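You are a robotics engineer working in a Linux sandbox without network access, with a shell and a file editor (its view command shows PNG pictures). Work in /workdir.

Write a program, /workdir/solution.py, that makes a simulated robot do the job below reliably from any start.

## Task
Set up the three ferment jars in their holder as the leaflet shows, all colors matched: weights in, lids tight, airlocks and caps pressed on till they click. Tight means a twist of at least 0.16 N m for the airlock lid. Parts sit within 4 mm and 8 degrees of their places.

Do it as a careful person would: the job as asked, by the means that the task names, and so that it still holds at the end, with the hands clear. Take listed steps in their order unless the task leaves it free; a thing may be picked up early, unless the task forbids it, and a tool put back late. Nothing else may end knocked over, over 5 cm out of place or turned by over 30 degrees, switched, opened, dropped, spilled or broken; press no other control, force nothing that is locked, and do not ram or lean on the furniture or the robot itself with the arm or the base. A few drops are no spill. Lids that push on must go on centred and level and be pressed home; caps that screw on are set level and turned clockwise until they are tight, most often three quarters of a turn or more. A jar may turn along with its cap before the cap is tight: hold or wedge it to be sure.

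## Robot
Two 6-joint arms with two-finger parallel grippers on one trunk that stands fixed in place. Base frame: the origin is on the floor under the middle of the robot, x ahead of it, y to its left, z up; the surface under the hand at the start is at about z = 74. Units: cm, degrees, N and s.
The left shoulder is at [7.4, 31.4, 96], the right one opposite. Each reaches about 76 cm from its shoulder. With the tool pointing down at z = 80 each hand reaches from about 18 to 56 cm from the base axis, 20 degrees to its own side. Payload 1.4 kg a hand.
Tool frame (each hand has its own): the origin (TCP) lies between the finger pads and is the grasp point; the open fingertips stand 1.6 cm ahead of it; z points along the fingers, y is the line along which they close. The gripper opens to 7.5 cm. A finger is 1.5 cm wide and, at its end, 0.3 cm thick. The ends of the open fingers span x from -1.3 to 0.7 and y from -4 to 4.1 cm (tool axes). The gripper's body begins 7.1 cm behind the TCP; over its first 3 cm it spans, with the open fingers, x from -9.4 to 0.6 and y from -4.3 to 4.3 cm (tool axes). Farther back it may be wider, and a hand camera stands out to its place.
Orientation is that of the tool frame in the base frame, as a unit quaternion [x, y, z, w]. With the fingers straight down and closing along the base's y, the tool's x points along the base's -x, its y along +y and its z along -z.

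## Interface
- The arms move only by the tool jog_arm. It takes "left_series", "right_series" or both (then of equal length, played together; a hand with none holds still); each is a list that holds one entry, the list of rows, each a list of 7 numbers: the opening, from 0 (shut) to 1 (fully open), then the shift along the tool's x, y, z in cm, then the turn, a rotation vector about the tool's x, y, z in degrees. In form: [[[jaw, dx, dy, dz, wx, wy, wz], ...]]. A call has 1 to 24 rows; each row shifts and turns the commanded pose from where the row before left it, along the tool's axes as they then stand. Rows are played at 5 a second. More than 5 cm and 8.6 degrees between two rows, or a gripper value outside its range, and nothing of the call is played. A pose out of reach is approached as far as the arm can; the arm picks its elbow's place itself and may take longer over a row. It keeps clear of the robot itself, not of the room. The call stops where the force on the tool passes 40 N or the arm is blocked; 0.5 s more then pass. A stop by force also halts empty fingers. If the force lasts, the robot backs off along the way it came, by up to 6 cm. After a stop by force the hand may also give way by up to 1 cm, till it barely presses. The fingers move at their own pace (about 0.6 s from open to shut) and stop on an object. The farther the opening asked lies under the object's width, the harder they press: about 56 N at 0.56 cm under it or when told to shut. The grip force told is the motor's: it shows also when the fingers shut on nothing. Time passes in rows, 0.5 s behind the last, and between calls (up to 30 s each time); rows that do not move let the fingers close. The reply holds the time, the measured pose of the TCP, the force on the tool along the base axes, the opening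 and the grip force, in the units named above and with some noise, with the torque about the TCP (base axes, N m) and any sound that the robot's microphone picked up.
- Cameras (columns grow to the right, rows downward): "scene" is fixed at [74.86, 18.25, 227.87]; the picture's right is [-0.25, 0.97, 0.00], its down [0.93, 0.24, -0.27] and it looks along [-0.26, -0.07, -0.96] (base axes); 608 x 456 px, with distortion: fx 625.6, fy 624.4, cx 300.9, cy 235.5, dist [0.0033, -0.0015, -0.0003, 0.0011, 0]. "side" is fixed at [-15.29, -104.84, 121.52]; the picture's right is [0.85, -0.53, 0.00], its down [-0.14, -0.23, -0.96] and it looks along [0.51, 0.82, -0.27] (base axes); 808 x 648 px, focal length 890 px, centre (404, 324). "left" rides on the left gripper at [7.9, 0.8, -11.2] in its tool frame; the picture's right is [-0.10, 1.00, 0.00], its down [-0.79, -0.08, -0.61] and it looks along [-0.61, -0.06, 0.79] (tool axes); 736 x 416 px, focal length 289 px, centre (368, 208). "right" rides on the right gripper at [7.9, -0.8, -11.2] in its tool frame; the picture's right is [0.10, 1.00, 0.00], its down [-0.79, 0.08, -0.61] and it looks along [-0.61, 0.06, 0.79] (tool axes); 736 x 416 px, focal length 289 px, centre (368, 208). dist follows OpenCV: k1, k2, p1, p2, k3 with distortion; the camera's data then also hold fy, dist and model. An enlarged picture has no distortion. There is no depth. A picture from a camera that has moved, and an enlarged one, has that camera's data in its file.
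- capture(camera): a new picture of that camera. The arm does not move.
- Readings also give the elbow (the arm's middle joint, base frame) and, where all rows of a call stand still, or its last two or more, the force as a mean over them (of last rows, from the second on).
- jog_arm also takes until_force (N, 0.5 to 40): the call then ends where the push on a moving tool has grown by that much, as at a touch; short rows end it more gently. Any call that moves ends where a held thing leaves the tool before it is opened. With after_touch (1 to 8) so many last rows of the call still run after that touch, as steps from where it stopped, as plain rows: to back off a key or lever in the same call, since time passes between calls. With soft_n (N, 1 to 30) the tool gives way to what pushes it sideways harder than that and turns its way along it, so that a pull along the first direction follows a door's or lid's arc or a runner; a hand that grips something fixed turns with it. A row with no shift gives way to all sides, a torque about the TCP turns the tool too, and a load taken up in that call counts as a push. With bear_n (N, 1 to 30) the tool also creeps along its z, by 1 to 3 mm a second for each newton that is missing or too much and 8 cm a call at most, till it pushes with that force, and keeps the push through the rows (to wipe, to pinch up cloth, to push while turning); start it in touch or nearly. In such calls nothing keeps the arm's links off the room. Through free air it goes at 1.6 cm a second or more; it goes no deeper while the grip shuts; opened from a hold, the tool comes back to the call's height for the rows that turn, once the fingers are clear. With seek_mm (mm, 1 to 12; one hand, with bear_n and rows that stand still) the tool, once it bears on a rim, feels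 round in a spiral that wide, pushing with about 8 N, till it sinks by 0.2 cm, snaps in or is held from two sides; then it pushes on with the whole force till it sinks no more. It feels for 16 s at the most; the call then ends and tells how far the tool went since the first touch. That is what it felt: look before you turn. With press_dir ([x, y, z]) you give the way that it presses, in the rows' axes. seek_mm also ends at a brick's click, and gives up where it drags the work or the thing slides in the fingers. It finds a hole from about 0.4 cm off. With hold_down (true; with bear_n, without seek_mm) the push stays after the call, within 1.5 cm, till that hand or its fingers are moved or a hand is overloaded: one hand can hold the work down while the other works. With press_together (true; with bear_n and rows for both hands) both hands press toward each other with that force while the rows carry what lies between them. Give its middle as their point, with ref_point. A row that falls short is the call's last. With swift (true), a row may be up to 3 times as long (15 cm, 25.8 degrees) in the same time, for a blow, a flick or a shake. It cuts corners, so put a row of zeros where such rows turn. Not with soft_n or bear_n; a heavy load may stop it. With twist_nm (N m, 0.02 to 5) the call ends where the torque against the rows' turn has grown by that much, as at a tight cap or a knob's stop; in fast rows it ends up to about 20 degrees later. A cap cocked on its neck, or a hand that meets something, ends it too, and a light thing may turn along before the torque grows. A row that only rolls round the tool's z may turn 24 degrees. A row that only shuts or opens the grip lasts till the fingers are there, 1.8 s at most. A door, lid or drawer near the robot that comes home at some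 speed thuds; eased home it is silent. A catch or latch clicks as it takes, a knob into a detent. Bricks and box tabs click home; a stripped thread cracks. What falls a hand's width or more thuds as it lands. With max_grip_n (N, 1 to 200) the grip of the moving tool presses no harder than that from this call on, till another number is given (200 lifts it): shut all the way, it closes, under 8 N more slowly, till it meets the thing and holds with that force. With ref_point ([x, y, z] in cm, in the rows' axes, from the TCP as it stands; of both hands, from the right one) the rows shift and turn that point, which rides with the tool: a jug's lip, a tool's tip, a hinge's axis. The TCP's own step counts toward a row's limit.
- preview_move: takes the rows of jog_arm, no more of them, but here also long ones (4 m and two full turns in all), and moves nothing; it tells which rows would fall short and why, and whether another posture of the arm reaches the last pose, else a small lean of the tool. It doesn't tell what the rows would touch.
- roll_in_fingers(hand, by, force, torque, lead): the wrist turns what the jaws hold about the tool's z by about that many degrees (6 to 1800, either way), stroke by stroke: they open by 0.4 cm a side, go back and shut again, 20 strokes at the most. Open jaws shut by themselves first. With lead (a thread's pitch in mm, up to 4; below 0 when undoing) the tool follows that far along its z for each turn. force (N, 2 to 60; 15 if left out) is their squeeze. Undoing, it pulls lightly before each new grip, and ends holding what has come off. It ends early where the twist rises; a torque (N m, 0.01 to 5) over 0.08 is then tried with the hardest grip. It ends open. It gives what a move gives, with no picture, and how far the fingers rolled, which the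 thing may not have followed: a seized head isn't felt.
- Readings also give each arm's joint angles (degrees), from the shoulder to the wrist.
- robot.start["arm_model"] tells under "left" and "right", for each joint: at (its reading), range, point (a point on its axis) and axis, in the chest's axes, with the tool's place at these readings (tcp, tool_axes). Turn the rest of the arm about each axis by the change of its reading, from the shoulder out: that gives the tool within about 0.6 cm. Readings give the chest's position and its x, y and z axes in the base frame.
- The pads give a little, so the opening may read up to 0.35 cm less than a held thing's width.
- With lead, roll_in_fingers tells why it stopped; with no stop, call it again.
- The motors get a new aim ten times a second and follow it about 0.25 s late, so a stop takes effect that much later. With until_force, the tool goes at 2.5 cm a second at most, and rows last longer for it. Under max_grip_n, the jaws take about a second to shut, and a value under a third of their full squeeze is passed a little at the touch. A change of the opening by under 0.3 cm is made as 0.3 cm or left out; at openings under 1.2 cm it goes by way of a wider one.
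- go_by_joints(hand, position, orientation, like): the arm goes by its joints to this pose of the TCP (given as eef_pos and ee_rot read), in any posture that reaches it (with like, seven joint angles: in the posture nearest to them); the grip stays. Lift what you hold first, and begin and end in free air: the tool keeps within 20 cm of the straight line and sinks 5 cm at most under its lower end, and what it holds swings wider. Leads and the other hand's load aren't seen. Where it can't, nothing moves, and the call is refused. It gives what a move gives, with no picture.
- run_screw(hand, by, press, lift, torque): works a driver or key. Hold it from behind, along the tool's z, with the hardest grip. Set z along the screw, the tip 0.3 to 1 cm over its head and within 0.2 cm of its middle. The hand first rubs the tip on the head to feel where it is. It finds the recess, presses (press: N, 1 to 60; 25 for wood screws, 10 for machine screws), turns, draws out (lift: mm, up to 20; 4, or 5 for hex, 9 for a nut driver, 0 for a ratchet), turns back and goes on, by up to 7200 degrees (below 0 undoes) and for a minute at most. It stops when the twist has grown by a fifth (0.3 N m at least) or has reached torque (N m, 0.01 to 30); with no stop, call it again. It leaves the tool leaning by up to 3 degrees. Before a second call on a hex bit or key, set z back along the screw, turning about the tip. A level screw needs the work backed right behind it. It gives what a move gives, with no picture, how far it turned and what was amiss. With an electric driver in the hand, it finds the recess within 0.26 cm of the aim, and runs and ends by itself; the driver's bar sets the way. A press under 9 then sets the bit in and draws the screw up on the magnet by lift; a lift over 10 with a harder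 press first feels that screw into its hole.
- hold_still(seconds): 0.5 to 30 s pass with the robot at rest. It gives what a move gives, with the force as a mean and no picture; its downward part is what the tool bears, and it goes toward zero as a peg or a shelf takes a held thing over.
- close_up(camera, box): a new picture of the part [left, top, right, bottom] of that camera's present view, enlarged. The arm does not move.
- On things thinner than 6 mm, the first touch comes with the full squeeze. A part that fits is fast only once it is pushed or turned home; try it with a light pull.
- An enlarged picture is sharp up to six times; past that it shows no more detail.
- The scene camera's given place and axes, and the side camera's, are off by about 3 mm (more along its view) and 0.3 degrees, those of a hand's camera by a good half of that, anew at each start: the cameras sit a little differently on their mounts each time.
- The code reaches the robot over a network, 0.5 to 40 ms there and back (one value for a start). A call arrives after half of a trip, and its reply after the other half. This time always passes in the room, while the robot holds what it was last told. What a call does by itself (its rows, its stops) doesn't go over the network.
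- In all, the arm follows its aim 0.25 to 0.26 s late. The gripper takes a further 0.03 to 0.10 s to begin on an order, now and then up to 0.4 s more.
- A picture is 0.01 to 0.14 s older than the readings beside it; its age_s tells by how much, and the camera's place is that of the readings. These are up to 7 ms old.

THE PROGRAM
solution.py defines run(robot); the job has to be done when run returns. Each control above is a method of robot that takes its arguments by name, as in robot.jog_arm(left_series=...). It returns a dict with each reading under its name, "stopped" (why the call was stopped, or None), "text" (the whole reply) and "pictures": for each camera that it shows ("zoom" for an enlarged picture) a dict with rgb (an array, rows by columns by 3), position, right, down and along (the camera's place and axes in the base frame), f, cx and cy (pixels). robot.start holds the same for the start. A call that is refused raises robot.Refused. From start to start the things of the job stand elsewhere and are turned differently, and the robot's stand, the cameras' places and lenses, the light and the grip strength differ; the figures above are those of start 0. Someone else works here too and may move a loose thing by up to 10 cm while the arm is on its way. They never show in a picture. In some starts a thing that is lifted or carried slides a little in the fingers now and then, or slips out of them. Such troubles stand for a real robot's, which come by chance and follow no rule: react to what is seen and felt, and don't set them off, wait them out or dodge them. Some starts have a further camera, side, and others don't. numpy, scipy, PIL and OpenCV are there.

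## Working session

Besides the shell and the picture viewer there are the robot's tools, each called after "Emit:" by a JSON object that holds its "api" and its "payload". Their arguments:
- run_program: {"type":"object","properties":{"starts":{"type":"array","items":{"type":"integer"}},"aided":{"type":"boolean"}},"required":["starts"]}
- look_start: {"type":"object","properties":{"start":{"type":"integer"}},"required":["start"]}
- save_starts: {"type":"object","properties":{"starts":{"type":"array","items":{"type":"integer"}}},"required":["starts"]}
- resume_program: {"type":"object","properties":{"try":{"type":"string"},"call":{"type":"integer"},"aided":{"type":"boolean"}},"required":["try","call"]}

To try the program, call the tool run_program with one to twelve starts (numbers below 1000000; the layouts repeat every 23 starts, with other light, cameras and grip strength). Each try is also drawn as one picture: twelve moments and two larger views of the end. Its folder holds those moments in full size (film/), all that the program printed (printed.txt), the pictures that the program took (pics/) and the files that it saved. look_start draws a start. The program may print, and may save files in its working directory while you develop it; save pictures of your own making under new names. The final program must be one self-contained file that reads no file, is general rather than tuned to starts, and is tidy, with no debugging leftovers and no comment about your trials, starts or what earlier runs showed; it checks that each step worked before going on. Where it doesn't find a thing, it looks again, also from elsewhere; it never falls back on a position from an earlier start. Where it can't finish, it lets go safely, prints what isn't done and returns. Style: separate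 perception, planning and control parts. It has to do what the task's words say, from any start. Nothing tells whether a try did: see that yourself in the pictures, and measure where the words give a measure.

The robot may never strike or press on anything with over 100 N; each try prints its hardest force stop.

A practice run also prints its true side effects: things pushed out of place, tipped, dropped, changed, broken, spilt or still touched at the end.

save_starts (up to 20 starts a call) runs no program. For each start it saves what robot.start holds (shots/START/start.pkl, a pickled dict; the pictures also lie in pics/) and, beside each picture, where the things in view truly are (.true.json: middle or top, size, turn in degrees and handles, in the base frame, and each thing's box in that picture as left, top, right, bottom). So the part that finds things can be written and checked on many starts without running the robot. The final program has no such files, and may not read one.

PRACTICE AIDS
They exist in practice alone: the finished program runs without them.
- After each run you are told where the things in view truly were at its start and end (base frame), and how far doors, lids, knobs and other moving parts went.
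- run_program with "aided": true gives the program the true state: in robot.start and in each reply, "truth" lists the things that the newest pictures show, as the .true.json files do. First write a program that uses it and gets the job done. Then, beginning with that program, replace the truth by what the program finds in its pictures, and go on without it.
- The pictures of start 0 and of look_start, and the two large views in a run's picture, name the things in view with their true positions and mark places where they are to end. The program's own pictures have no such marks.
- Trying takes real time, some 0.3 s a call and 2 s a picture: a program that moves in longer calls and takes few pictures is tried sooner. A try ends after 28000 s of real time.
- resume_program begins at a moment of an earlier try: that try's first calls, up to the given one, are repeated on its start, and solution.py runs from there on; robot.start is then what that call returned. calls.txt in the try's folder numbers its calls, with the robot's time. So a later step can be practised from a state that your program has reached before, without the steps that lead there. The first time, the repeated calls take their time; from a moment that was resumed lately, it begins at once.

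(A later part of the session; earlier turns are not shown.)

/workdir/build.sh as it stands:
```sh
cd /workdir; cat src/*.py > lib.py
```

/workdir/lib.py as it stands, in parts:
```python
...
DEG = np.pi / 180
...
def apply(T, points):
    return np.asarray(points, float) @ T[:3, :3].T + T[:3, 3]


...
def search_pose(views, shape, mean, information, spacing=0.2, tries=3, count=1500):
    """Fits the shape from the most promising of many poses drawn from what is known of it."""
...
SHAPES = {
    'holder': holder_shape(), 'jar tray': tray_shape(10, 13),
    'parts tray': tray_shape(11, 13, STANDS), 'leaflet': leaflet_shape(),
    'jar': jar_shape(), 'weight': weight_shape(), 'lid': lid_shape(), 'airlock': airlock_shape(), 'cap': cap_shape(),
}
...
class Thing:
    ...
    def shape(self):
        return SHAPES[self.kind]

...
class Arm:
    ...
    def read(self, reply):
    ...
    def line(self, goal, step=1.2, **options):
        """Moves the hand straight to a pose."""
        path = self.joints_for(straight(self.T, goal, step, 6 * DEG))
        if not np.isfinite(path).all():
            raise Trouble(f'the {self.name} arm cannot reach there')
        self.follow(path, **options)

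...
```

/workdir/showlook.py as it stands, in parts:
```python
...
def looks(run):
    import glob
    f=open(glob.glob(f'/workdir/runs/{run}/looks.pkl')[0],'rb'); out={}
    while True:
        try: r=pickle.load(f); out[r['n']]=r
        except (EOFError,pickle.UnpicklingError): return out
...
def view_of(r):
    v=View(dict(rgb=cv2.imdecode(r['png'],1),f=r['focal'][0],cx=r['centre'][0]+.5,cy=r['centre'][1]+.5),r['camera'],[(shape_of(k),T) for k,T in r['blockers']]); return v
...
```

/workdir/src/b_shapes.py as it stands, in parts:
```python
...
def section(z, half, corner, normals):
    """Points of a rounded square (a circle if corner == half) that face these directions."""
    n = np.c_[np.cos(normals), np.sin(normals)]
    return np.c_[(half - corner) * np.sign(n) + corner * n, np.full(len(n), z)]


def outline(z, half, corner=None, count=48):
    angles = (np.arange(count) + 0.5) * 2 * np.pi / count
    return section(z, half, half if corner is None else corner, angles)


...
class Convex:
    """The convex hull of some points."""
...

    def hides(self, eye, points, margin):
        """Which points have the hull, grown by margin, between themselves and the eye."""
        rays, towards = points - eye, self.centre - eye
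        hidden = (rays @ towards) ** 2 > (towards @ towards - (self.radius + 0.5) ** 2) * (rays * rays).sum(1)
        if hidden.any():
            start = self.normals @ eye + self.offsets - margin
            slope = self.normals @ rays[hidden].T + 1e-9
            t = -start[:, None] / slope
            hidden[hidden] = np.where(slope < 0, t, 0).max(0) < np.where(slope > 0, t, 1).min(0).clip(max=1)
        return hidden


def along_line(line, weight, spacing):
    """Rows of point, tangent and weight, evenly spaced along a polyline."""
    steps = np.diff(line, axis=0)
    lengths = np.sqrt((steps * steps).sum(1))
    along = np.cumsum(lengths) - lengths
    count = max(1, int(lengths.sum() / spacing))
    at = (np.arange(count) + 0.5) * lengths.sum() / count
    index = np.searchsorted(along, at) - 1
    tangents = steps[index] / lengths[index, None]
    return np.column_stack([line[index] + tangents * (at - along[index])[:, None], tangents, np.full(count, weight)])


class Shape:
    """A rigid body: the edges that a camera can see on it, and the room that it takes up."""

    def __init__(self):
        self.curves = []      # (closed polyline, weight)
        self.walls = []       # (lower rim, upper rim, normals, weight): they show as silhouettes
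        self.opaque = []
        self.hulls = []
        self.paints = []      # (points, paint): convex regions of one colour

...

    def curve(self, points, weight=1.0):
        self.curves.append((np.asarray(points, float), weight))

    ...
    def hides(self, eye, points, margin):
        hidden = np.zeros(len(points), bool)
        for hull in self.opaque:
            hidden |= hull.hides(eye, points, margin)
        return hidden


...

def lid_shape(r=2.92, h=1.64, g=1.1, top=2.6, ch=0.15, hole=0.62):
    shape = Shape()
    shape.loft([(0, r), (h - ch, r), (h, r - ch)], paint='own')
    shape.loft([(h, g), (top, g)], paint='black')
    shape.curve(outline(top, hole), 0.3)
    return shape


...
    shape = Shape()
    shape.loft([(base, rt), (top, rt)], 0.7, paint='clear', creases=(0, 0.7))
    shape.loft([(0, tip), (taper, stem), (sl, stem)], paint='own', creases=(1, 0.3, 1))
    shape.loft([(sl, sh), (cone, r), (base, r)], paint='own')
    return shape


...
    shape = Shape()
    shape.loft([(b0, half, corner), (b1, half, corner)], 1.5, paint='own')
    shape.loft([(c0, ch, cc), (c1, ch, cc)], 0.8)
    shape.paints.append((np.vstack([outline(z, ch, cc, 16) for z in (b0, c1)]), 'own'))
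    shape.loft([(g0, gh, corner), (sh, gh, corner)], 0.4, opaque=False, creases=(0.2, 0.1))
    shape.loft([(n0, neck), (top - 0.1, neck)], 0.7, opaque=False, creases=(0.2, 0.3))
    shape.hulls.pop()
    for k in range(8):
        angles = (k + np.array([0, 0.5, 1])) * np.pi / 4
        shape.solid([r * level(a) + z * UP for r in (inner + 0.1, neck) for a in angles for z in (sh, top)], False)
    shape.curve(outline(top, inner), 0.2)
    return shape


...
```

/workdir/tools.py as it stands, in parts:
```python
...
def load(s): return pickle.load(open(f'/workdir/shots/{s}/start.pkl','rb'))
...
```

Emit:
{"api": "run_program", "payload": {"starts": [23,46], "aided": true}}

```text
start 23: the program crashed; ended at 176 s after 202 calls; force stops 0; side effects: none; picture: runs/014_start23/film.png
truly, at the start (base frame, cm): jar holder middle [42.8, 14.9, 74.9], turned 30.0 degrees; cabbage ferment jar middle [56.2, 45.2, 80.2], turned -157.0 degrees; pickling weight middle [46.1, 58.3, 76.0], turned -155.0 degrees; beet ferment jar middle [54.5, 35.5, 80.2], turned -90.0 degrees; pickling weight middle [41.3, 48.4, 76.2], turned 179.0 degrees; carrot ferment jar middle [54.5, 53.5, 80.2], turned -90.0 degrees; pickling weight middle [47.0, 35.2, 76.2], turned 109.0 degrees; airlock lid middle [49.0, -25.5, 76.1], turned 90.0 degrees; airlock middle [67.2, -11.1, 75.6], turned 177.0 degrees; airlock cap middle [39.0, -13.8, 75.5], turned 175.0 degrees; airlock lid middle [48.2, -5.2, 76.1], turned 9.0 degrees; airlock middle [41.3, -21.5, 76.4], turned 164.0 degrees; airlock cap middle [42.5, -27.5, 75.5], turned -3.0 degrees; airlock lid middle [49.0, -16.5, 76.1], turned 90.0 degrees; airlock middle [57.0, -25.5, 78.7], turned 90.0 degrees; airlock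 cap middle [39.3, -5.4, 75.5], turned 1.0 degrees
truly, at the end (base frame, cm): jar holder middle [42.8, 14.9, 74.9], turned 30.0 degrees; cabbage ferment jar middle [56.2, 45.2, 80.2], turned -157.0 degrees; pickling weight middle [46.1, 58.3, 76.0], turned -155.0 degrees; beet ferment jar middle [54.5, 35.5, 80.2], turned -90.0 degrees; pickling weight middle [41.3, 48.4, 76.2], turned 179.0 degrees; carrot ferment jar middle [54.5, 53.5, 80.2], turned -90.0 degrees; pickling weight middle [47.0, 35.2, 76.2], turned 109.0 degrees; airlock lid middle [49.0, -25.5, 76.1], turned 90.0 degrees; airlock middle [67.2, -11.1, 75.6], turned 177.0 degrees; airlock cap middle [39.0, -13.8, 75.5], turned 175.0 degrees; airlock lid middle [48.2, -5.2, 76.1], turned 9.0 degrees; airlock middle [41.3, -21.5, 76.4], turned 164.0 degrees; airlock cap middle [42.5, -27.5, 75.5], turned -3.0 degrees; airlock lid middle [49.0, -16.5, 76.1], turned 90.0 degrees; airlock middle [57.0, -25.5, 78.7], turned 90.0 degrees; airlock cap middle [39.3, -5.4, 75.5], turned 1.0 degrees
Traceback (most recent call last):
  File "/workdir/exp_fine2.py", line 40, in run
    arm.line(shifted(goal,np.r_[rng.normal(size=2)*.2,3]),2.5); arm.line(shifted(goal,np.r_[rng.normal(size=2)*.2,1.5]),2); c=G['calls']; t=G['clock']
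    ~~~~~~~~^^^^^^^^^^^^^^^^^^^^^^^^^^^^^^^^^^^^^^^^^^^^^^^^^^
  File "/workdir/lib.py", line 1722, in line
    raise Trouble(f'the {self.name} arm cannot reach there')
lib.Trouble: the right arm cannot reach there

start 46: the program crashed; ended at 197 s after 214 calls; force stops 0; side effects: none; picture: runs/014_start46/film.png
truly, at the start (base frame, cm): jar holder middle [42.8, 14.9, 74.9], turned 30.0 degrees; cabbage ferment jar middle [56.2, 45.2, 80.2], turned -157.0 degrees; pickling weight middle [46.1, 58.4, 76.0], turned -155.0 degrees; beet ferment jar middle [54.5, 35.5, 80.2], turned -90.0 degrees; pickling weight middle [41.3, 48.4, 76.2], turned 179.0 degrees; carrot ferment jar middle [54.5, 53.5, 80.2], turned -90.0 degrees; pickling weight middle [47.0, 35.2, 76.2], turned 109.0 degrees; airlock lid middle [49.0, -25.5, 76.1], turned 90.0 degrees; airlock middle [67.2, -11.1, 75.6], turned 177.0 degrees; airlock cap middle [39.0, -13.8, 75.5], turned 175.0 degrees; airlock lid middle [48.2, -5.2, 76.1], turned 9.0 degrees; airlock middle [41.3, -21.5, 76.4], turned 164.0 degrees; airlock cap middle [42.5, -27.5, 75.5], turned -3.0 degrees; airlock lid middle [49.0, -16.5, 76.1], turned 90.0 degrees; airlock middle [57.0, -25.5, 78.7], turned 90.0 degrees; airlock cap middle [39.3, -5.4, 75.5], turned 1.0 degrees
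truly, at the end (base frame, cm): jar holder middle [42.8, 14.9, 74.9], turned 30.0 degrees; cabbage ferment jar middle [56.2, 45.2, 80.2], turned -157.0 degrees; pickling weight middle [46.1, 58.4, 76.0], turned -155.0 degrees; beet ferment jar middle [54.5, 35.5, 80.2], turned -90.0 degrees; pickling weight middle [41.3, 48.4, 76.2], turned 179.0 degrees; carrot ferment jar middle [54.5, 53.5, 80.2], turned -90.0 degrees; pickling weight middle [47.0, 35.2, 76.2], turned 109.0 degrees; airlock lid middle [49.0, -25.5, 76.1], turned 90.0 degrees; airlock middle [67.2, -11.1, 75.6], turned 177.0 degrees; airlock cap middle [39.0, -13.8, 75.5], turned 175.0 degrees; airlock lid middle [48.2, -5.2, 76.1], turned 9.0 degrees; airlock middle [41.3, -21.5, 76.4], turned 164.0 degrees; airlock cap middle [42.5, -27.5, 75.5], turned -3.0 degrees; airlock lid middle [49.0, -16.5, 76.1], turned 90.0 degrees; airlock middle [57.0, -25.5, 78.7], turned 90.0 degrees; airlock cap middle [39.3, -5.4, 75.5], turned 1.0 degrees
Traceback (most recent call last):
  File "/workdir/exp_fine2.py", line 40, in run
    arm.line(shifted(goal,np.r_[rng.normal(size=2)*.2,3]),2.5); arm.line(shifted(goal,np.r_[rng.normal(size=2)*.2,1.5]),2); c=G['calls']; t=G['clock']
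    ~~~~~~~~^^^^^^^^^^^^^^^^^^^^^^^^^^^^^^^^^^^^^^^^^^^^^^^^^^
  File "/workdir/lib.py", line 1722, in line
    raise Trouble(f'the {self.name} arm cannot reach there')
lib.Trouble: the left arm cannot reach there
```

```bash
cd /workdir; cat > tmp/fine3.py <<'E'
import pickle,glob,sys,numpy as np
np.set_printoptions(precision=3,suppress=True,linewidth=200)
rec=sum((pickle.load(open(f,'rb')) for f in glob.glob(f'/workdir/runs/{sys.argv[1]}_*/rec.pkl')),[])
for n in sorted({r[0] for r in rec}):
    R=[r for r in rec if r[0]==n]; e=np.array([r[2] for r in R]); a=np.array([r[3] for r in R]); h=np.linalg.norm(e[:,:2],axis=1)
    print(n,len(R),'rms',np.sqrt((e**2).mean(0)),'mean',e.mean(0),'horiz med %.3f p90 %.3f'%(np.median(h),np.percentile(h,90)),'ang',np.sqrt((a**2).mean(0)),'calls %.1f t %.1f'%tuple(np.mean([r[4:] for r in R],0)))
E
python3 tmp/fine3.py 014
```

```text
(no output)
```

```bash
cd /workdir && python3 - <<'E'
s=open('src/b_shapes.py').read()
old=s[s.index("def along_line"):s.index("class Shape:")]
new='''def along_line(line, spacing, *more):
    """Rows of point and tangent, evenly spaced along a polyline, with more columns behind them."""
    steps = np.diff(line, axis=0)
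    lengths = np.sqrt((steps * steps).sum(1))
    along = np.cumsum(lengths) - lengths
    count = max(1, int(lengths.sum() / spacing))
    at = (np.arange(count) + 0.5) * lengths.sum() / count
    index = np.searchsorted(along, at) - 1
    tangents = steps[index] / lengths[index, None]
    return np.column_stack([line[index] + tangents * (at - along[index])[:, None], tangents, np.tile(more, (count, 1))])


'''
s=s.replace(old,new)
s=s.replace("self.curves = []      # (closed polyline, weight)","self.curves = []      # (closed polyline, weight, weight as an outline, slopes of the faces beside it)")
old=s[s.index("    def curve(self"):s.index("    def hides(self, eye, points, margin):\n        hidden = np.zeros")]
new='''    def curve(self, points, weight=1.0, as_outline=0.0, slopes=(0.0, 0.0)):
        self.curves.append((np.asarray(points, float), weight, max(weight, as_outline), *slopes))

    def solid(self, points, opaque=True):
        self.hulls.append(Convex(points))
        if opaque:
            self.opaque.append(self.hulls[-1])

    def loft(self, sections, weight=1.0, crease=0.3, opaque=True, paint=None):
        """Adds a convex stack of sections, each (z, half width[, corner radius]).

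        weight tells how clearly its outline shows, crease the same for the rims inside the outline.
        """
        sections = [(s[0], s[1], s[-1]) for s in sections]
        rises = np.diff(np.array(sections)[:, :2], axis=0)
        slopes = np.r_[-np.pi / 2, np.arctan2(-rises[:, 1], rises[:, 0]), np.pi / 2]
        for i, (s, faint) in enumerate(zip(sections, np.broadcast_to(crease, len(sections)))):
            self.curve(outline(*s), faint, weight * opaque, slopes[i:i + 2])
        angles = (np.arange(360) + 0.5) * DEG
        rims = [section(*s, angles) for s in sections]
        around = np.c_[-np.sin(angles), np.cos(angles), np.zeros(360)]
        self.walls += [(low, high, np.cross(around, high - low), weight) for low, high in zip(rims, rims[1:])]
        self.solid(np.vstack([outline(*s, count=24) for s in sections]), opaque)
        if paint:
            self.paints.append((self.hulls[-1].points, paint))

    @functools.cache
    def creases(self, spacing):
        return np.vstack([along_line(np.vstack([line, line[:1]]), spacing, *more) for line, *more in self.curves])

    def edges(self, eye, spacing):
        """Points, tangents and weights along the edges as seen from eye, in the shape's frame."""
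        rims = self.creases(spacing)
        ray, slopes = eye - rims[:, :3], rims[:, 8:]
        outward = ray[:, :1] * rims[:, 4:5] - ray[:, 1:2] * rims[:, 3:4]
        facing = np.cos(slopes) * outward + np.sin(slopes) * ray[:, 2:] > 0
        rows = [np.c_[rims[:, :6], np.where(facing[:, 0] == facing[:, 1], rims[:, 6], rims[:, 7])]]
        for low, high, normals, weight in self.walls:
            facing = (normals * (eye - low)).sum(1) > 0
            rows += [along_line(np.array([low[i], high[i]]), spacing, weight) for i in np.flatnonzero(facing != np.roll(facing, 1))]
        rows = np.vstack(rows)
        rows = rows[~self.hides(eye, rows[:, :3], -0.02)]
        return rows[:, :3], rows[:, 3:6], rows[:, 6]

'''
s=s.replace(old,new)
s=s.replace("shape.loft([(h, g), (top, g)], paint='black')\n    shape.curve(outline(top, hole), 0.3)","shape.loft([(h, g), (top, g)], crease=0.15, paint='black')")
s=s.replace(", ch=0.15, hole=0.62)",", ch=0.15)")
s=s.replace("shape.loft([(base, rt), (top, rt)], 0.7, paint='clear', creases=(0, 0.7))","shape.loft([(base, rt), (top, rt)], 0.6, (0, 0.3), paint='clear')")
s=s.replace("shape.loft([(0, tip), (taper, stem), (sl, stem)], paint='own', creases=(1, 0.3, 1))","shape.loft([(0, tip), (taper, stem), (sl, stem)], crease=0.2, paint='own')")
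s=s.replace("shape.loft([(sl, sh), (cone, r), (base, r)], paint='own')","shape.loft([(sl, sh), (cone, r), (base, r)], crease=(0.3, 0.5, 1), paint='own')")
s=s.replace("(b1, half, corner)], 1.5, paint='own')","(b1, half, corner)], 1.5, 1.5, paint='own')")
s=s.replace("(c1, ch, cc)], 0.8)","(c1, ch, cc)], 0.8, 0.5)")
s=s.replace("0.4, opaque=False, creases=(0.2, 0.1))","0.4, (0.2, 0.1), opaque=False)")
s=s.replace("0.7, opaque=False, creases=(0.2, 0.3))","0.7, (0.2, 0.3), opaque=False)")
open('src/b_shapes.py','w').write(s)
E
sh build.sh; cat > bench.py <<'E'
from showlook import *
import time,glob
runs=sys.argv[1:]
for run in runs:
    L=looks(run)
    for n,r in L.items():
        if r['tag']=='watch' or r['members'][0][0]=='holder': continue
        v=view_of(r); sh=SHAPES[r['members'][0][0]]; mid=sh.middle
        t=time.time(); a=search_pose([v],sh,r['mean'],r['information'],.15,2,800); t1=time.time()
        b=search_pose([v],sh,r['mean'],r['information'],.15,5,1500); t2=time.time()
        c=search_pose([v],sh,r['mean'],r['information']/3,.15,12,4000)
        d=lambda f,g:np.linalg.norm(apply(f.T,mid)-apply(g.T,mid))
        if d(a,c)>.12 or d(b,c)>.12 or c.score<.45: print(run[-2:],n,r['tag'],r['members'][0][0],'old %.2f a %.2f b %.2f c %.2f'%(r['score'],a.score,b.score,c.score),'da %.2f db %.2f'%(d(a,c),d(b,c)),'len %.0f'%c.length,'t %.2f %.2f'%(t1-t,t2-t1))
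E
time python3 bench.py 012_start23 012_start24 012_start25 012_start28
```

```text
23 1 inspect jar old 0.41 a 0.41 b 0.49 c 0.49 da 0.14 db 0.00 len 74 t 0.27 0.53
23 13 line_up jar old 0.36 a 0.36 b 0.36 c 0.39 da 0.20 db 0.19 len 20 t 0.24 0.29
23 15 line_up jar old 0.48 a 0.48 b 0.51 c 0.53 da 0.23 db 0.19 len 12 t 0.30 0.45
23 21 measure_held airlock old 0.59 a 0.62 b 0.64 c 0.66 da 0.14 db 0.03 len 21 t 0.19 0.32
23 24 line_up lid old 0.20 a 0.18 b 0.21 c 0.60 da 0.53 db 0.52 len 16 t 0.14 0.36
24 18 line_up jar old 0.44 a 0.44 b 0.44 c 0.44 da 0.05 db 0.05 len 24 t 0.24 0.51
24 21 line_up jar old 0.41 a 0.40 b 0.41 c 0.44 da 0.12 db 0.12 len 16 t 0.34 0.49
24 23 inspect lid old 0.18 a 0.19 b 0.19 c 0.27 da 1.92 db 1.96 len 12 t 0.28 0.61
24 26 line_up lid old 0.16 a 0.20 b 0.20 c 0.22 da 0.61 db 0.61 len 13 t 0.12 0.29
24 28 line_up lid old 0.17 a 0.16 b 0.16 c 0.17 da 0.05 db 0.04 len 21 t 0.21 0.30
25 10 inspect jar old 0.45 a 0.44 b 0.44 c 0.45 da 0.01 db 0.01 len 38 t 0.41 0.75
25 27 measure_held airlock old 0.52 a 0.54 b 0.60 c 0.69 da 0.36 db 0.23 len 11 t 0.26 0.52
25 34 inspect airlock old 0.53 a 0.50 b 0.50 c 0.61 da 0.29 db 0.31 len 13 t 0.27 0.52
28 19 line_up jar old 0.43 a 0.43 b 0.43 c 0.43 da 0.02 db 0.02 len 12 t 0.21 0.38
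real	1m47.526s
user	1m45.601s
sys	0m2.727s
```

```bash
cd /workdir && ls && wc -l src/*.py && cat src/a_head.py src/b_shapes.py
```

```text
L
__pycache__
bench.py
build.sh
dev.py
devkit.py
exp_cache.py
exp_col.py
exp_det.py
exp_dims.py
exp_err.py
exp_err2.py
exp_fine.py
exp_fine2.py
exp_fr.py
exp_g.py
exp_k.py
exp_parts.py
exp_plan.py
exp_prof.py
exp_run1.py
exp_run2.py
exp_stroke.py
exp_tune.py
exp_w.py
kin.py
lib.py
pics
runs
shots
showlook.py
showlook2.py
solution.py
src
start0
tmp
tools.py
   90 src/a_head.py
  294 src/b_shapes.py
  204 src/c_vision.py
  209 src/d_detect.py
  419 src/e_model.py
  163 src/f_plan.py
  210 src/f_tasks.py
  166 src/g_control.py
  158 src/h_skills.py
   30 src/i_job.py
 1943 total
"""Sets up three ferment jars in their holder: jars, weights, lids, airlocks, caps.

Lengths are in cm and forces in N. A pose is a 4x4 matrix, in the base frame unless named otherwise.
"""
import functools
import itertools
from typing import NamedTuple

import cv2
import numpy as np
from scipy.optimize import least_squares
from scipy.spatial import ConvexHull
from scipy.spatial.transform import Rotation

UP = np.array([0.0, 0.0, 1.0])
DEG = np.pi / 180


# ======================================================================================
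# Geometry
# ======================================================================================

def unit(v):
    v = np.asarray(v, float)
    return v / (np.sqrt((v * v).sum(-1, keepdims=True)) + 1e-12)


def rot(vector):
    return cv2.Rodrigues(np.asarray(vector, float))[0]


def rotvec(matrix):
    return Rotation.from_matrix(matrix[:3, :3]).as_rotvec()


def pose(position=(0, 0, 0), rotation=None):
    T = np.eye(4)
    T[:3, 3] = position
    if rotation is not None:
        T[:3, :3] = rotation
    return T


def inv(T):
    return pose(-T[:3, :3].T @ T[:3, 3], T[:3, :3].T)


def apply(T, points):
    return np.asarray(points, float) @ T[:3, :3].T + T[:3, 3]


def shifted(T, shift):
    return pose(T[:3, 3] + shift, T[:3, :3])


def turned(T, vector, about):
    """T turned by a rotation vector about a point."""
    R = rot(vector)
    return pose(about + R @ (T[:3, 3] - about), R @ T[:3, :3])


def difference(A, B):
    """Shift and rotation vector that lead from pose B to pose A."""
    return np.r_[A[:3, 3] - B[:3, 3], rotvec(A[:3, :3] @ B[:3, :3].T)]


def stepped(T, step):
    return pose(T[:3, 3] + step[:3], rot(step[3:]) @ T[:3, :3])


def turn_between(a, b):
    """The shortest rotation vector that takes direction a to direction b."""
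    axis = np.cross(unit(a), unit(b))
    return unit(axis) * np.arctan2(np.linalg.norm(axis), unit(a) @ unit(b))


def angle_between(a, b):
    return np.arccos(np.clip(unit(a) @ unit(b), -1, 1))


def wrap(angle, period=2 * np.pi):
    return (angle + period / 2) % period - period / 2


def heading(v):
    return np.arctan2(v[1], v[0])


def level(angle):
    return np.array([np.cos(angle), np.sin(angle), 0.0])


# ======================================================================================
# Shapes of the parts and of the gripper
# ======================================================================================

def section(z, half, corner, normals):
    """Points of a rounded square (a circle if corner == half) that face these directions."""
    n = np.c_[np.cos(normals), np.sin(normals)]
    return np.c_[(half - corner) * np.sign(n) + corner * n, np.full(len(n), z)]


def outline(z, half, corner=None, count=48):
    angles = (np.arange(count) + 0.5) * 2 * np.pi / count
    return section(z, half, half if corner is None else corner, angles)


def rectangle(z, half_x, half_y, corner):
    points = outline(z, half_y, corner, 16)
    points[:, 0] += np.sign(points[:, 0]) * (half_x - half_y)
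    return points


def box(low, high):
    return np.array(list(itertools.product(*zip(low, high))), float)


class Convex:
    """The convex hull of some points."""

    def __init__(self, points):
        self.points = np.asarray(points, float)
        planes = np.unique(ConvexHull(self.points).equations.round(5), axis=0)
        self.normals, self.offsets = planes[:, :3], planes[:, 3]
        self.centre = self.points.mean(0)
        self.radius = np.linalg.norm(self.points - self.centre, axis=1).max()

    def distance(self, points):
        """A lower bound of the distance from the hull, negative inside."""
        return (self.normals @ points.T + self.offsets[:, None]).max(0)

    def hides(self, eye, points, margin):
        """Which points have the hull, grown by margin, between themselves and the eye."""
        rays, towards = points - eye, self.centre - eye
        hidden = (rays @ towards) ** 2 > (towards @ towards - (self.radius + 0.5) ** 2) * (rays * rays).sum(1)
        if hidden.any():
            start = self.normals @ eye + self.offsets - margin
            slope = self.normals @ rays[hidden].T + 1e-9
            t = -start[:, None] / slope
            hidden[hidden] = np.where(slope < 0, t, 0).max(0) < np.where(slope > 0, t, 1).min(0).clip(max=1)
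        return hidden


def along_line(line, spacing, *more):
    """Rows of point and tangent, evenly spaced along a polyline, with more columns behind them."""
    steps = np.diff(line, axis=0)
    lengths = np.sqrt((steps * steps).sum(1))
    along = np.cumsum(lengths) - lengths
    count = max(1, int(lengths.sum() / spacing))
    at = (np.arange(count) + 0.5) * lengths.sum() / count
    index = np.searchsorted(along, at) - 1
    tangents = steps[index] / lengths[index, None]
    return np.column_stack([line[index] + tangents * (at - along[index])[:, None], tangents, np.tile(more, (count, 1))])


class Shape:
    """A rigid body: the edges that a camera can see on it, and the room that it takes up."""

    def __init__(self):
        self.curves = []      # (closed polyline, weight, weight as an outline, slopes of the faces beside it)
        self.walls = []       # (lower rim, upper rim, normals, weight): they show as silhouettes
        self.opaque = []
        self.hulls = []
        self.paints = []      # (points, paint): convex regions of one colour

    def extent(self):
        return np.vstack([hull.points for hull in self.hulls])

    def corners(self):
        return box(self.extent.min(0), self.extent.max(0))

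    def radius(self):
        return np.abs(self.extent[:, :2]).max()

    def reach(self):
        return np.linalg.norm(self.extent, axis=1).max()

    def middle(self):
        return np.array([0, 0, self.extent[:, 2].max() / 2])

    def skin(self):
        return np.vstack([surface_points(hull, 0.45) for hull in self.hulls])

    def coat(self):
        """Points on the surfaces that bear the thing's own colour."""
        return np.vstack([surface_points(Convex(points), 0.6) for points, paint in self.paints if paint == 'own'])

    def covers(self):
        """The convex regions whose colours could be taken for those of another thing."""
        return [hull.points for hull in self.opaque] if self.walls else [points for points, _ in self.paints]

    def curve(self, points, weight=1.0, as_outline=0.0, slopes=(0.0, 0.0)):
        self.curves.append((np.asarray(points, float), weight, max(weight, as_outline), *slopes))

    def solid(self, points, opaque=True):
        self.hulls.append(Convex(points))
        if opaque:
            self.opaque.append(self.hulls[-1])

    def loft(self, sections, weight=1.0, crease=0.3, opaque=True, paint=None):
        """Adds a convex stack of sections, each (z, half width[, corner radius]).

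        weight tells how clearly its outline shows, crease the same for the rims inside the outline.
        """
        sections = [(s[0], s[1], s[-1]) for s in sections]
        rises = np.diff(np.array(sections)[:, :2], axis=0)
        slopes = np.r_[-np.pi / 2, np.arctan2(-rises[:, 1], rises[:, 0]), np.pi / 2]
        for i, (s, faint) in enumerate(zip(sections, np.broadcast_to(crease, len(sections)))):
            self.curve(outline(*s), faint, weight * opaque, slopes[i:i + 2])
        angles = (np.arange(360) + 0.5) * DEG
        rims = [section(*s, angles) for s in sections]
        around = np.c_[-np.sin(angles), np.cos(angles), np.zeros(360)]
        self.walls += [(low, high, np.cross(around, high - low), weight) for low, high in zip(rims, rims[1:])]
        self.solid(np.vstack([outline(*s, count=24) for s in sections]), opaque)
        if paint:
            self.paints.append((self.hulls[-1].points, paint))

    @functools.cache
    def creases(self, spacing):
        return np.vstack([along_line(np.vstack([line, line[:1]]), spacing, *more) for line, *more in self.curves])

    def edges(self, eye, spacing):
        """Points, tangents and weights along the edges as seen from eye, in the shape's frame."""
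        rims = self.creases(spacing)
        ray, slopes = eye - rims[:, :3], rims[:, 8:]
        outward = ray[:, :1] * rims[:, 4:5] - ray[:, 1:2] * rims[:, 3:4]
        facing = np.cos(slopes) * outward + np.sin(slopes) * ray[:, 2:] > 0
        rows = [np.c_[rims[:, :6], np.where(facing[:, 0] == facing[:, 1], rims[:, 6], rims[:, 7])]]
        for low, high, normals, weight in self.walls:
            facing = (normals * (eye - low)).sum(1) > 0
            rows += [along_line(np.array([low[i], high[i]]), spacing, weight) for i in np.flatnonzero(facing != np.roll(facing, 1))]
        rows = np.vstack(rows)
        rows = rows[~self.hides(eye, rows[:, :3], -0.02)]
        return rows[:, :3], rows[:, 3:6], rows[:, 6]

    def hides(self, eye, points, margin):
        hidden = np.zeros(len(points), bool)
        for hull in self.opaque:
            hidden |= hull.hides(eye, points, margin)
        return hidden


class Group:
    """Things that are fixed to each other, as one shape in the frame of the first."""

    def __init__(self, things):
        self.members = [(thing.shape, inv(things[0].T) @ thing.T) for thing in things]

    def edges(self, eye, spacing):
        found = []
        for shape, T in self.members:
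            points, tangents, weights = shape.edges(apply(inv(T), eye), spacing)
            points, seen = apply(T, points), np.ones(len(points), bool)
            for other, O in self.members:
                if O is not T:
                    seen &= ~other.hides(apply(inv(O), eye), apply(inv(O), points), 0.03)
            found.append((points[seen], tangents[seen] @ T[:3, :3].T, weights[seen]))
        return [np.concatenate(column) for column in zip(*found)]


TABLE = 74.0
TRAY_HEIGHT = 0.8
HOLDER_SIZE = (29.0, 11.0, 1.8)
POCKET_PITCH, POCKET_OFFSET, POCKET_FLOOR, POCKET_HALF = 9.6, 1.2, 0.4, 2.98
LABEL_OFFSET = -3.86
BOARD_SIZES = {'holder': HOLDER_SIZE, 'jar tray': (20.0, 26.0, TRAY_HEIGHT), 'parts tray': (22.0, 26.0, TRAY_HEIGHT)}
STANDS, STAND_SEAT = ((8, -9), (8, 0), (8, 9)), 1.2


def holder_shape(floor=POCKET_FLOOR, half=POCKET_HALF, pitch=POCKET_PITCH, off=POCKET_OFFSET, corner=0.76, lab=LABEL_OFFSET, lx=3.13, ly=0.96, oc=0.8):
    shape = Shape()
    x, y, top = HOLDER_SIZE[0] / 2, HOLDER_SIZE[1] / 2, HOLDER_SIZE[2]
    shape.curve(rectangle(top, x, y, oc))
    shape.curve(rectangle(0, x, y, oc), 0.3)
    for k in (-1, 0, 1):
        shape.curve(outline(top, half, corner) + (k * pitch, off, 0))
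        shape.curve(outline(floor, half, corner) + (k * pitch, off, 0), 0.3)
        shape.curve(rectangle(top, lx, ly, 0.01) + (k * pitch, lab, 0), 1.5)
        shape.paints.append((shape.curves[-1][0], 'label'))
    shape.solid(box((-x + 0.3, -y, 0), (x - 0.3, off - half, top)))
    shape.solid(box((-x + 0.3, off + half, 0), (x - 0.3, y, top)))
    for left, right in ((-x, -pitch - half), (-pitch + half, -half), (half, pitch - half), (pitch + half, x)):
        shape.solid(box((left, -y + 0.3, 0), (right, y - 0.3, top)))
    return shape


def lid_shape(r=2.92, h=1.64, g=1.1, top=2.6, ch=0.15):
    shape = Shape()
    shape.loft([(0, r), (h - ch, r), (h, r - ch)], paint='own')
    shape.loft([(h, g), (top, g)], crease=0.15, paint='black')
    return shape


def cap_shape(r=1.95, h=1.33, ch=0.15, cw=0.15):
    shape = Shape()
    shape.loft([(0, r), (h - ch, r), (h, r - cw)], paint='own')
    return shape


def weight_shape(r=2.1, h=1.2, ch=0.2, lc=0.2, k=0.7, top=2.9, kc=0.2):
    shape = Shape()
    shape.loft([(0, r - lc), (lc, r), (h - ch, r), (h, r - ch)], paint='own')
    shape.loft([(h, k), (top - kc, k), (top, k - kc)], paint='own')
    return shape


def airlock_shape(tip=0.3, taper=0.3, stem=0.5, sl=1.38, sh=0.9, cone=2.1, base=3.6, r=1.62, rt=1.6, top=7.03):
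    shape = Shape()
    shape.loft([(base, rt), (top, rt)], 0.6, (0, 0.3), paint='clear')
    shape.loft([(0, tip), (taper, stem), (sl, stem)], crease=0.2, paint='own')
    shape.loft([(sl, sh), (cone, r), (base, r)], crease=(0.3, 0.5, 1), paint='own')
    return shape


def jar_shape(half=2.93, corner=1.18, b0=4.08, b1=6.1, c0=0.54, c1=7.5, ch=2.66, cc=1.09, sh=8.42, neck=2.6, n0=8.8, inner=2.41, top=10.8, gh=2.92, g0=0.1):
    shape = Shape()
    shape.loft([(b0, half, corner), (b1, half, corner)], 1.5, 1.5, paint='own')
    shape.loft([(c0, ch, cc), (c1, ch, cc)], 0.8, 0.5)
    shape.paints.append((np.vstack([outline(z, ch, cc, 16) for z in (b0, c1)]), 'own'))
    shape.loft([(g0, gh, corner), (sh, gh, corner)], 0.4, (0.2, 0.1), opaque=False)
    shape.loft([(n0, neck), (top - 0.1, neck)], 0.7, (0.2, 0.3), opaque=False)
    shape.hulls.pop()
    for k in range(8):
        angles = (k + np.array([0, 0.5, 1])) * np.pi / 4
        shape.solid([r * level(a) + z * UP for r in (inner + 0.1, neck) for a in angles for z in (sh, top)], False)
    shape.curve(outline(top, inner), 0.2)
    return shape


def tray_shape(half_x, half_y, stands=()):
    shape = Shape()
    shape.curve(rectangle(TRAY_HEIGHT, half_x, half_y, 1.0))
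    shape.curve(rectangle(0, half_x, half_y, 1.0), 0.3)
    shape.solid(np.vstack([rectangle(z, half_x, half_y, 1.0) for z in (0, TRAY_HEIGHT)]), False)
    shape.solid(np.vstack([rectangle(z, half_x, half_y, 1.0) for z in (0, TRAY_HEIGHT / 2)]))
    for x, y in stands:
        shape.curve(rectangle(2.4, 1.3, 1.3, 0.01) + (x, y, 0), 0.5)
        shape.curve(outline(2.4, 0.55) + (x, y, 0))
        shape.solid(box((x - 1.3, y - 1.3, TRAY_HEIGHT), (x + 1.3, y + 1.3, 2.4)))
        shape.paints.append((shape.hulls[-1].points, 'wood'))
    return shape


def leaflet_shape():
    """The leaflet on its easel. Its foot runs along y, and it leans back towards x."""
    shape = Shape()
    shape.solid([(x, y, z) for x, z in ((0, 0), (15, 26), (20, 0)) for y in (-21, 21)])
    shape.curve([(0, -21, 0.1), (0, 21, 0.1), (15, 21, 26), (15, -21, 26)])
    shape.paints.append((box((0, -21, 0), (1, 21, 1)) @ [[14, 0, 24.3], [0, 1, 0], [0, 0, 0]] + (0.9, 0, 1.6), 'print'))
    return shape


@functools.lru_cache(64)
def gripper_shape(width):
    """The hand in its tool frame, with the fingers that far apart."""
    shape = Shape()
    tip = [(0.7, 1.6, 0, 0.25), (-0.9, 1.6, 0, 0.25), (0.7, -2.0, 0.1, 0.9), (-4.5, -2.0, 0.1, 0.9)]
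    root = tip[2:] + [(-9.6, -4.4, 0.2, 1.6), (-9.6, -5.6, 0.2, 2.3), (0.7, -5.6, 0.2, 2.4), (0.7, -7.1, 0.2, 2.4)]
    for side in (-1, 1):
        for piece in (tip, root):
            shape.solid([(x, side * (width / 2 + y), z) for x, z, *faces in piece for y in faces])
    shape.solid(box((-9.4, -4.3, -9.5), (0.7, 4.3, -6.4)))
    shape.solid(box((-9.0, -2.9, -20.0), (-1.5, 2.9, -9.5)))
    return shape


def surface_points(hull, spacing):
    """Points all over a convex hull, about spacing apart."""
    points = []
    for a, b, c in hull.points[ConvexHull(hull.points).simplices]:
        n = int(max(np.linalg.norm(b - a), np.linalg.norm(c - a), np.linalg.norm(c - b)) / spacing * 2) + 1
        i, j = np.triu_indices(n + 1)
        points.append(a + np.outer(i, b - a) / n + np.outer(n - j, c - a) / n)
    points = np.vstack(points)
    points = points[np.argsort(-np.linalg.norm(points - hull.centre, axis=1))]
    return points[np.unique(np.round(points / spacing) @ (1, 1e3, 1e6), return_index=True)[1]]
```

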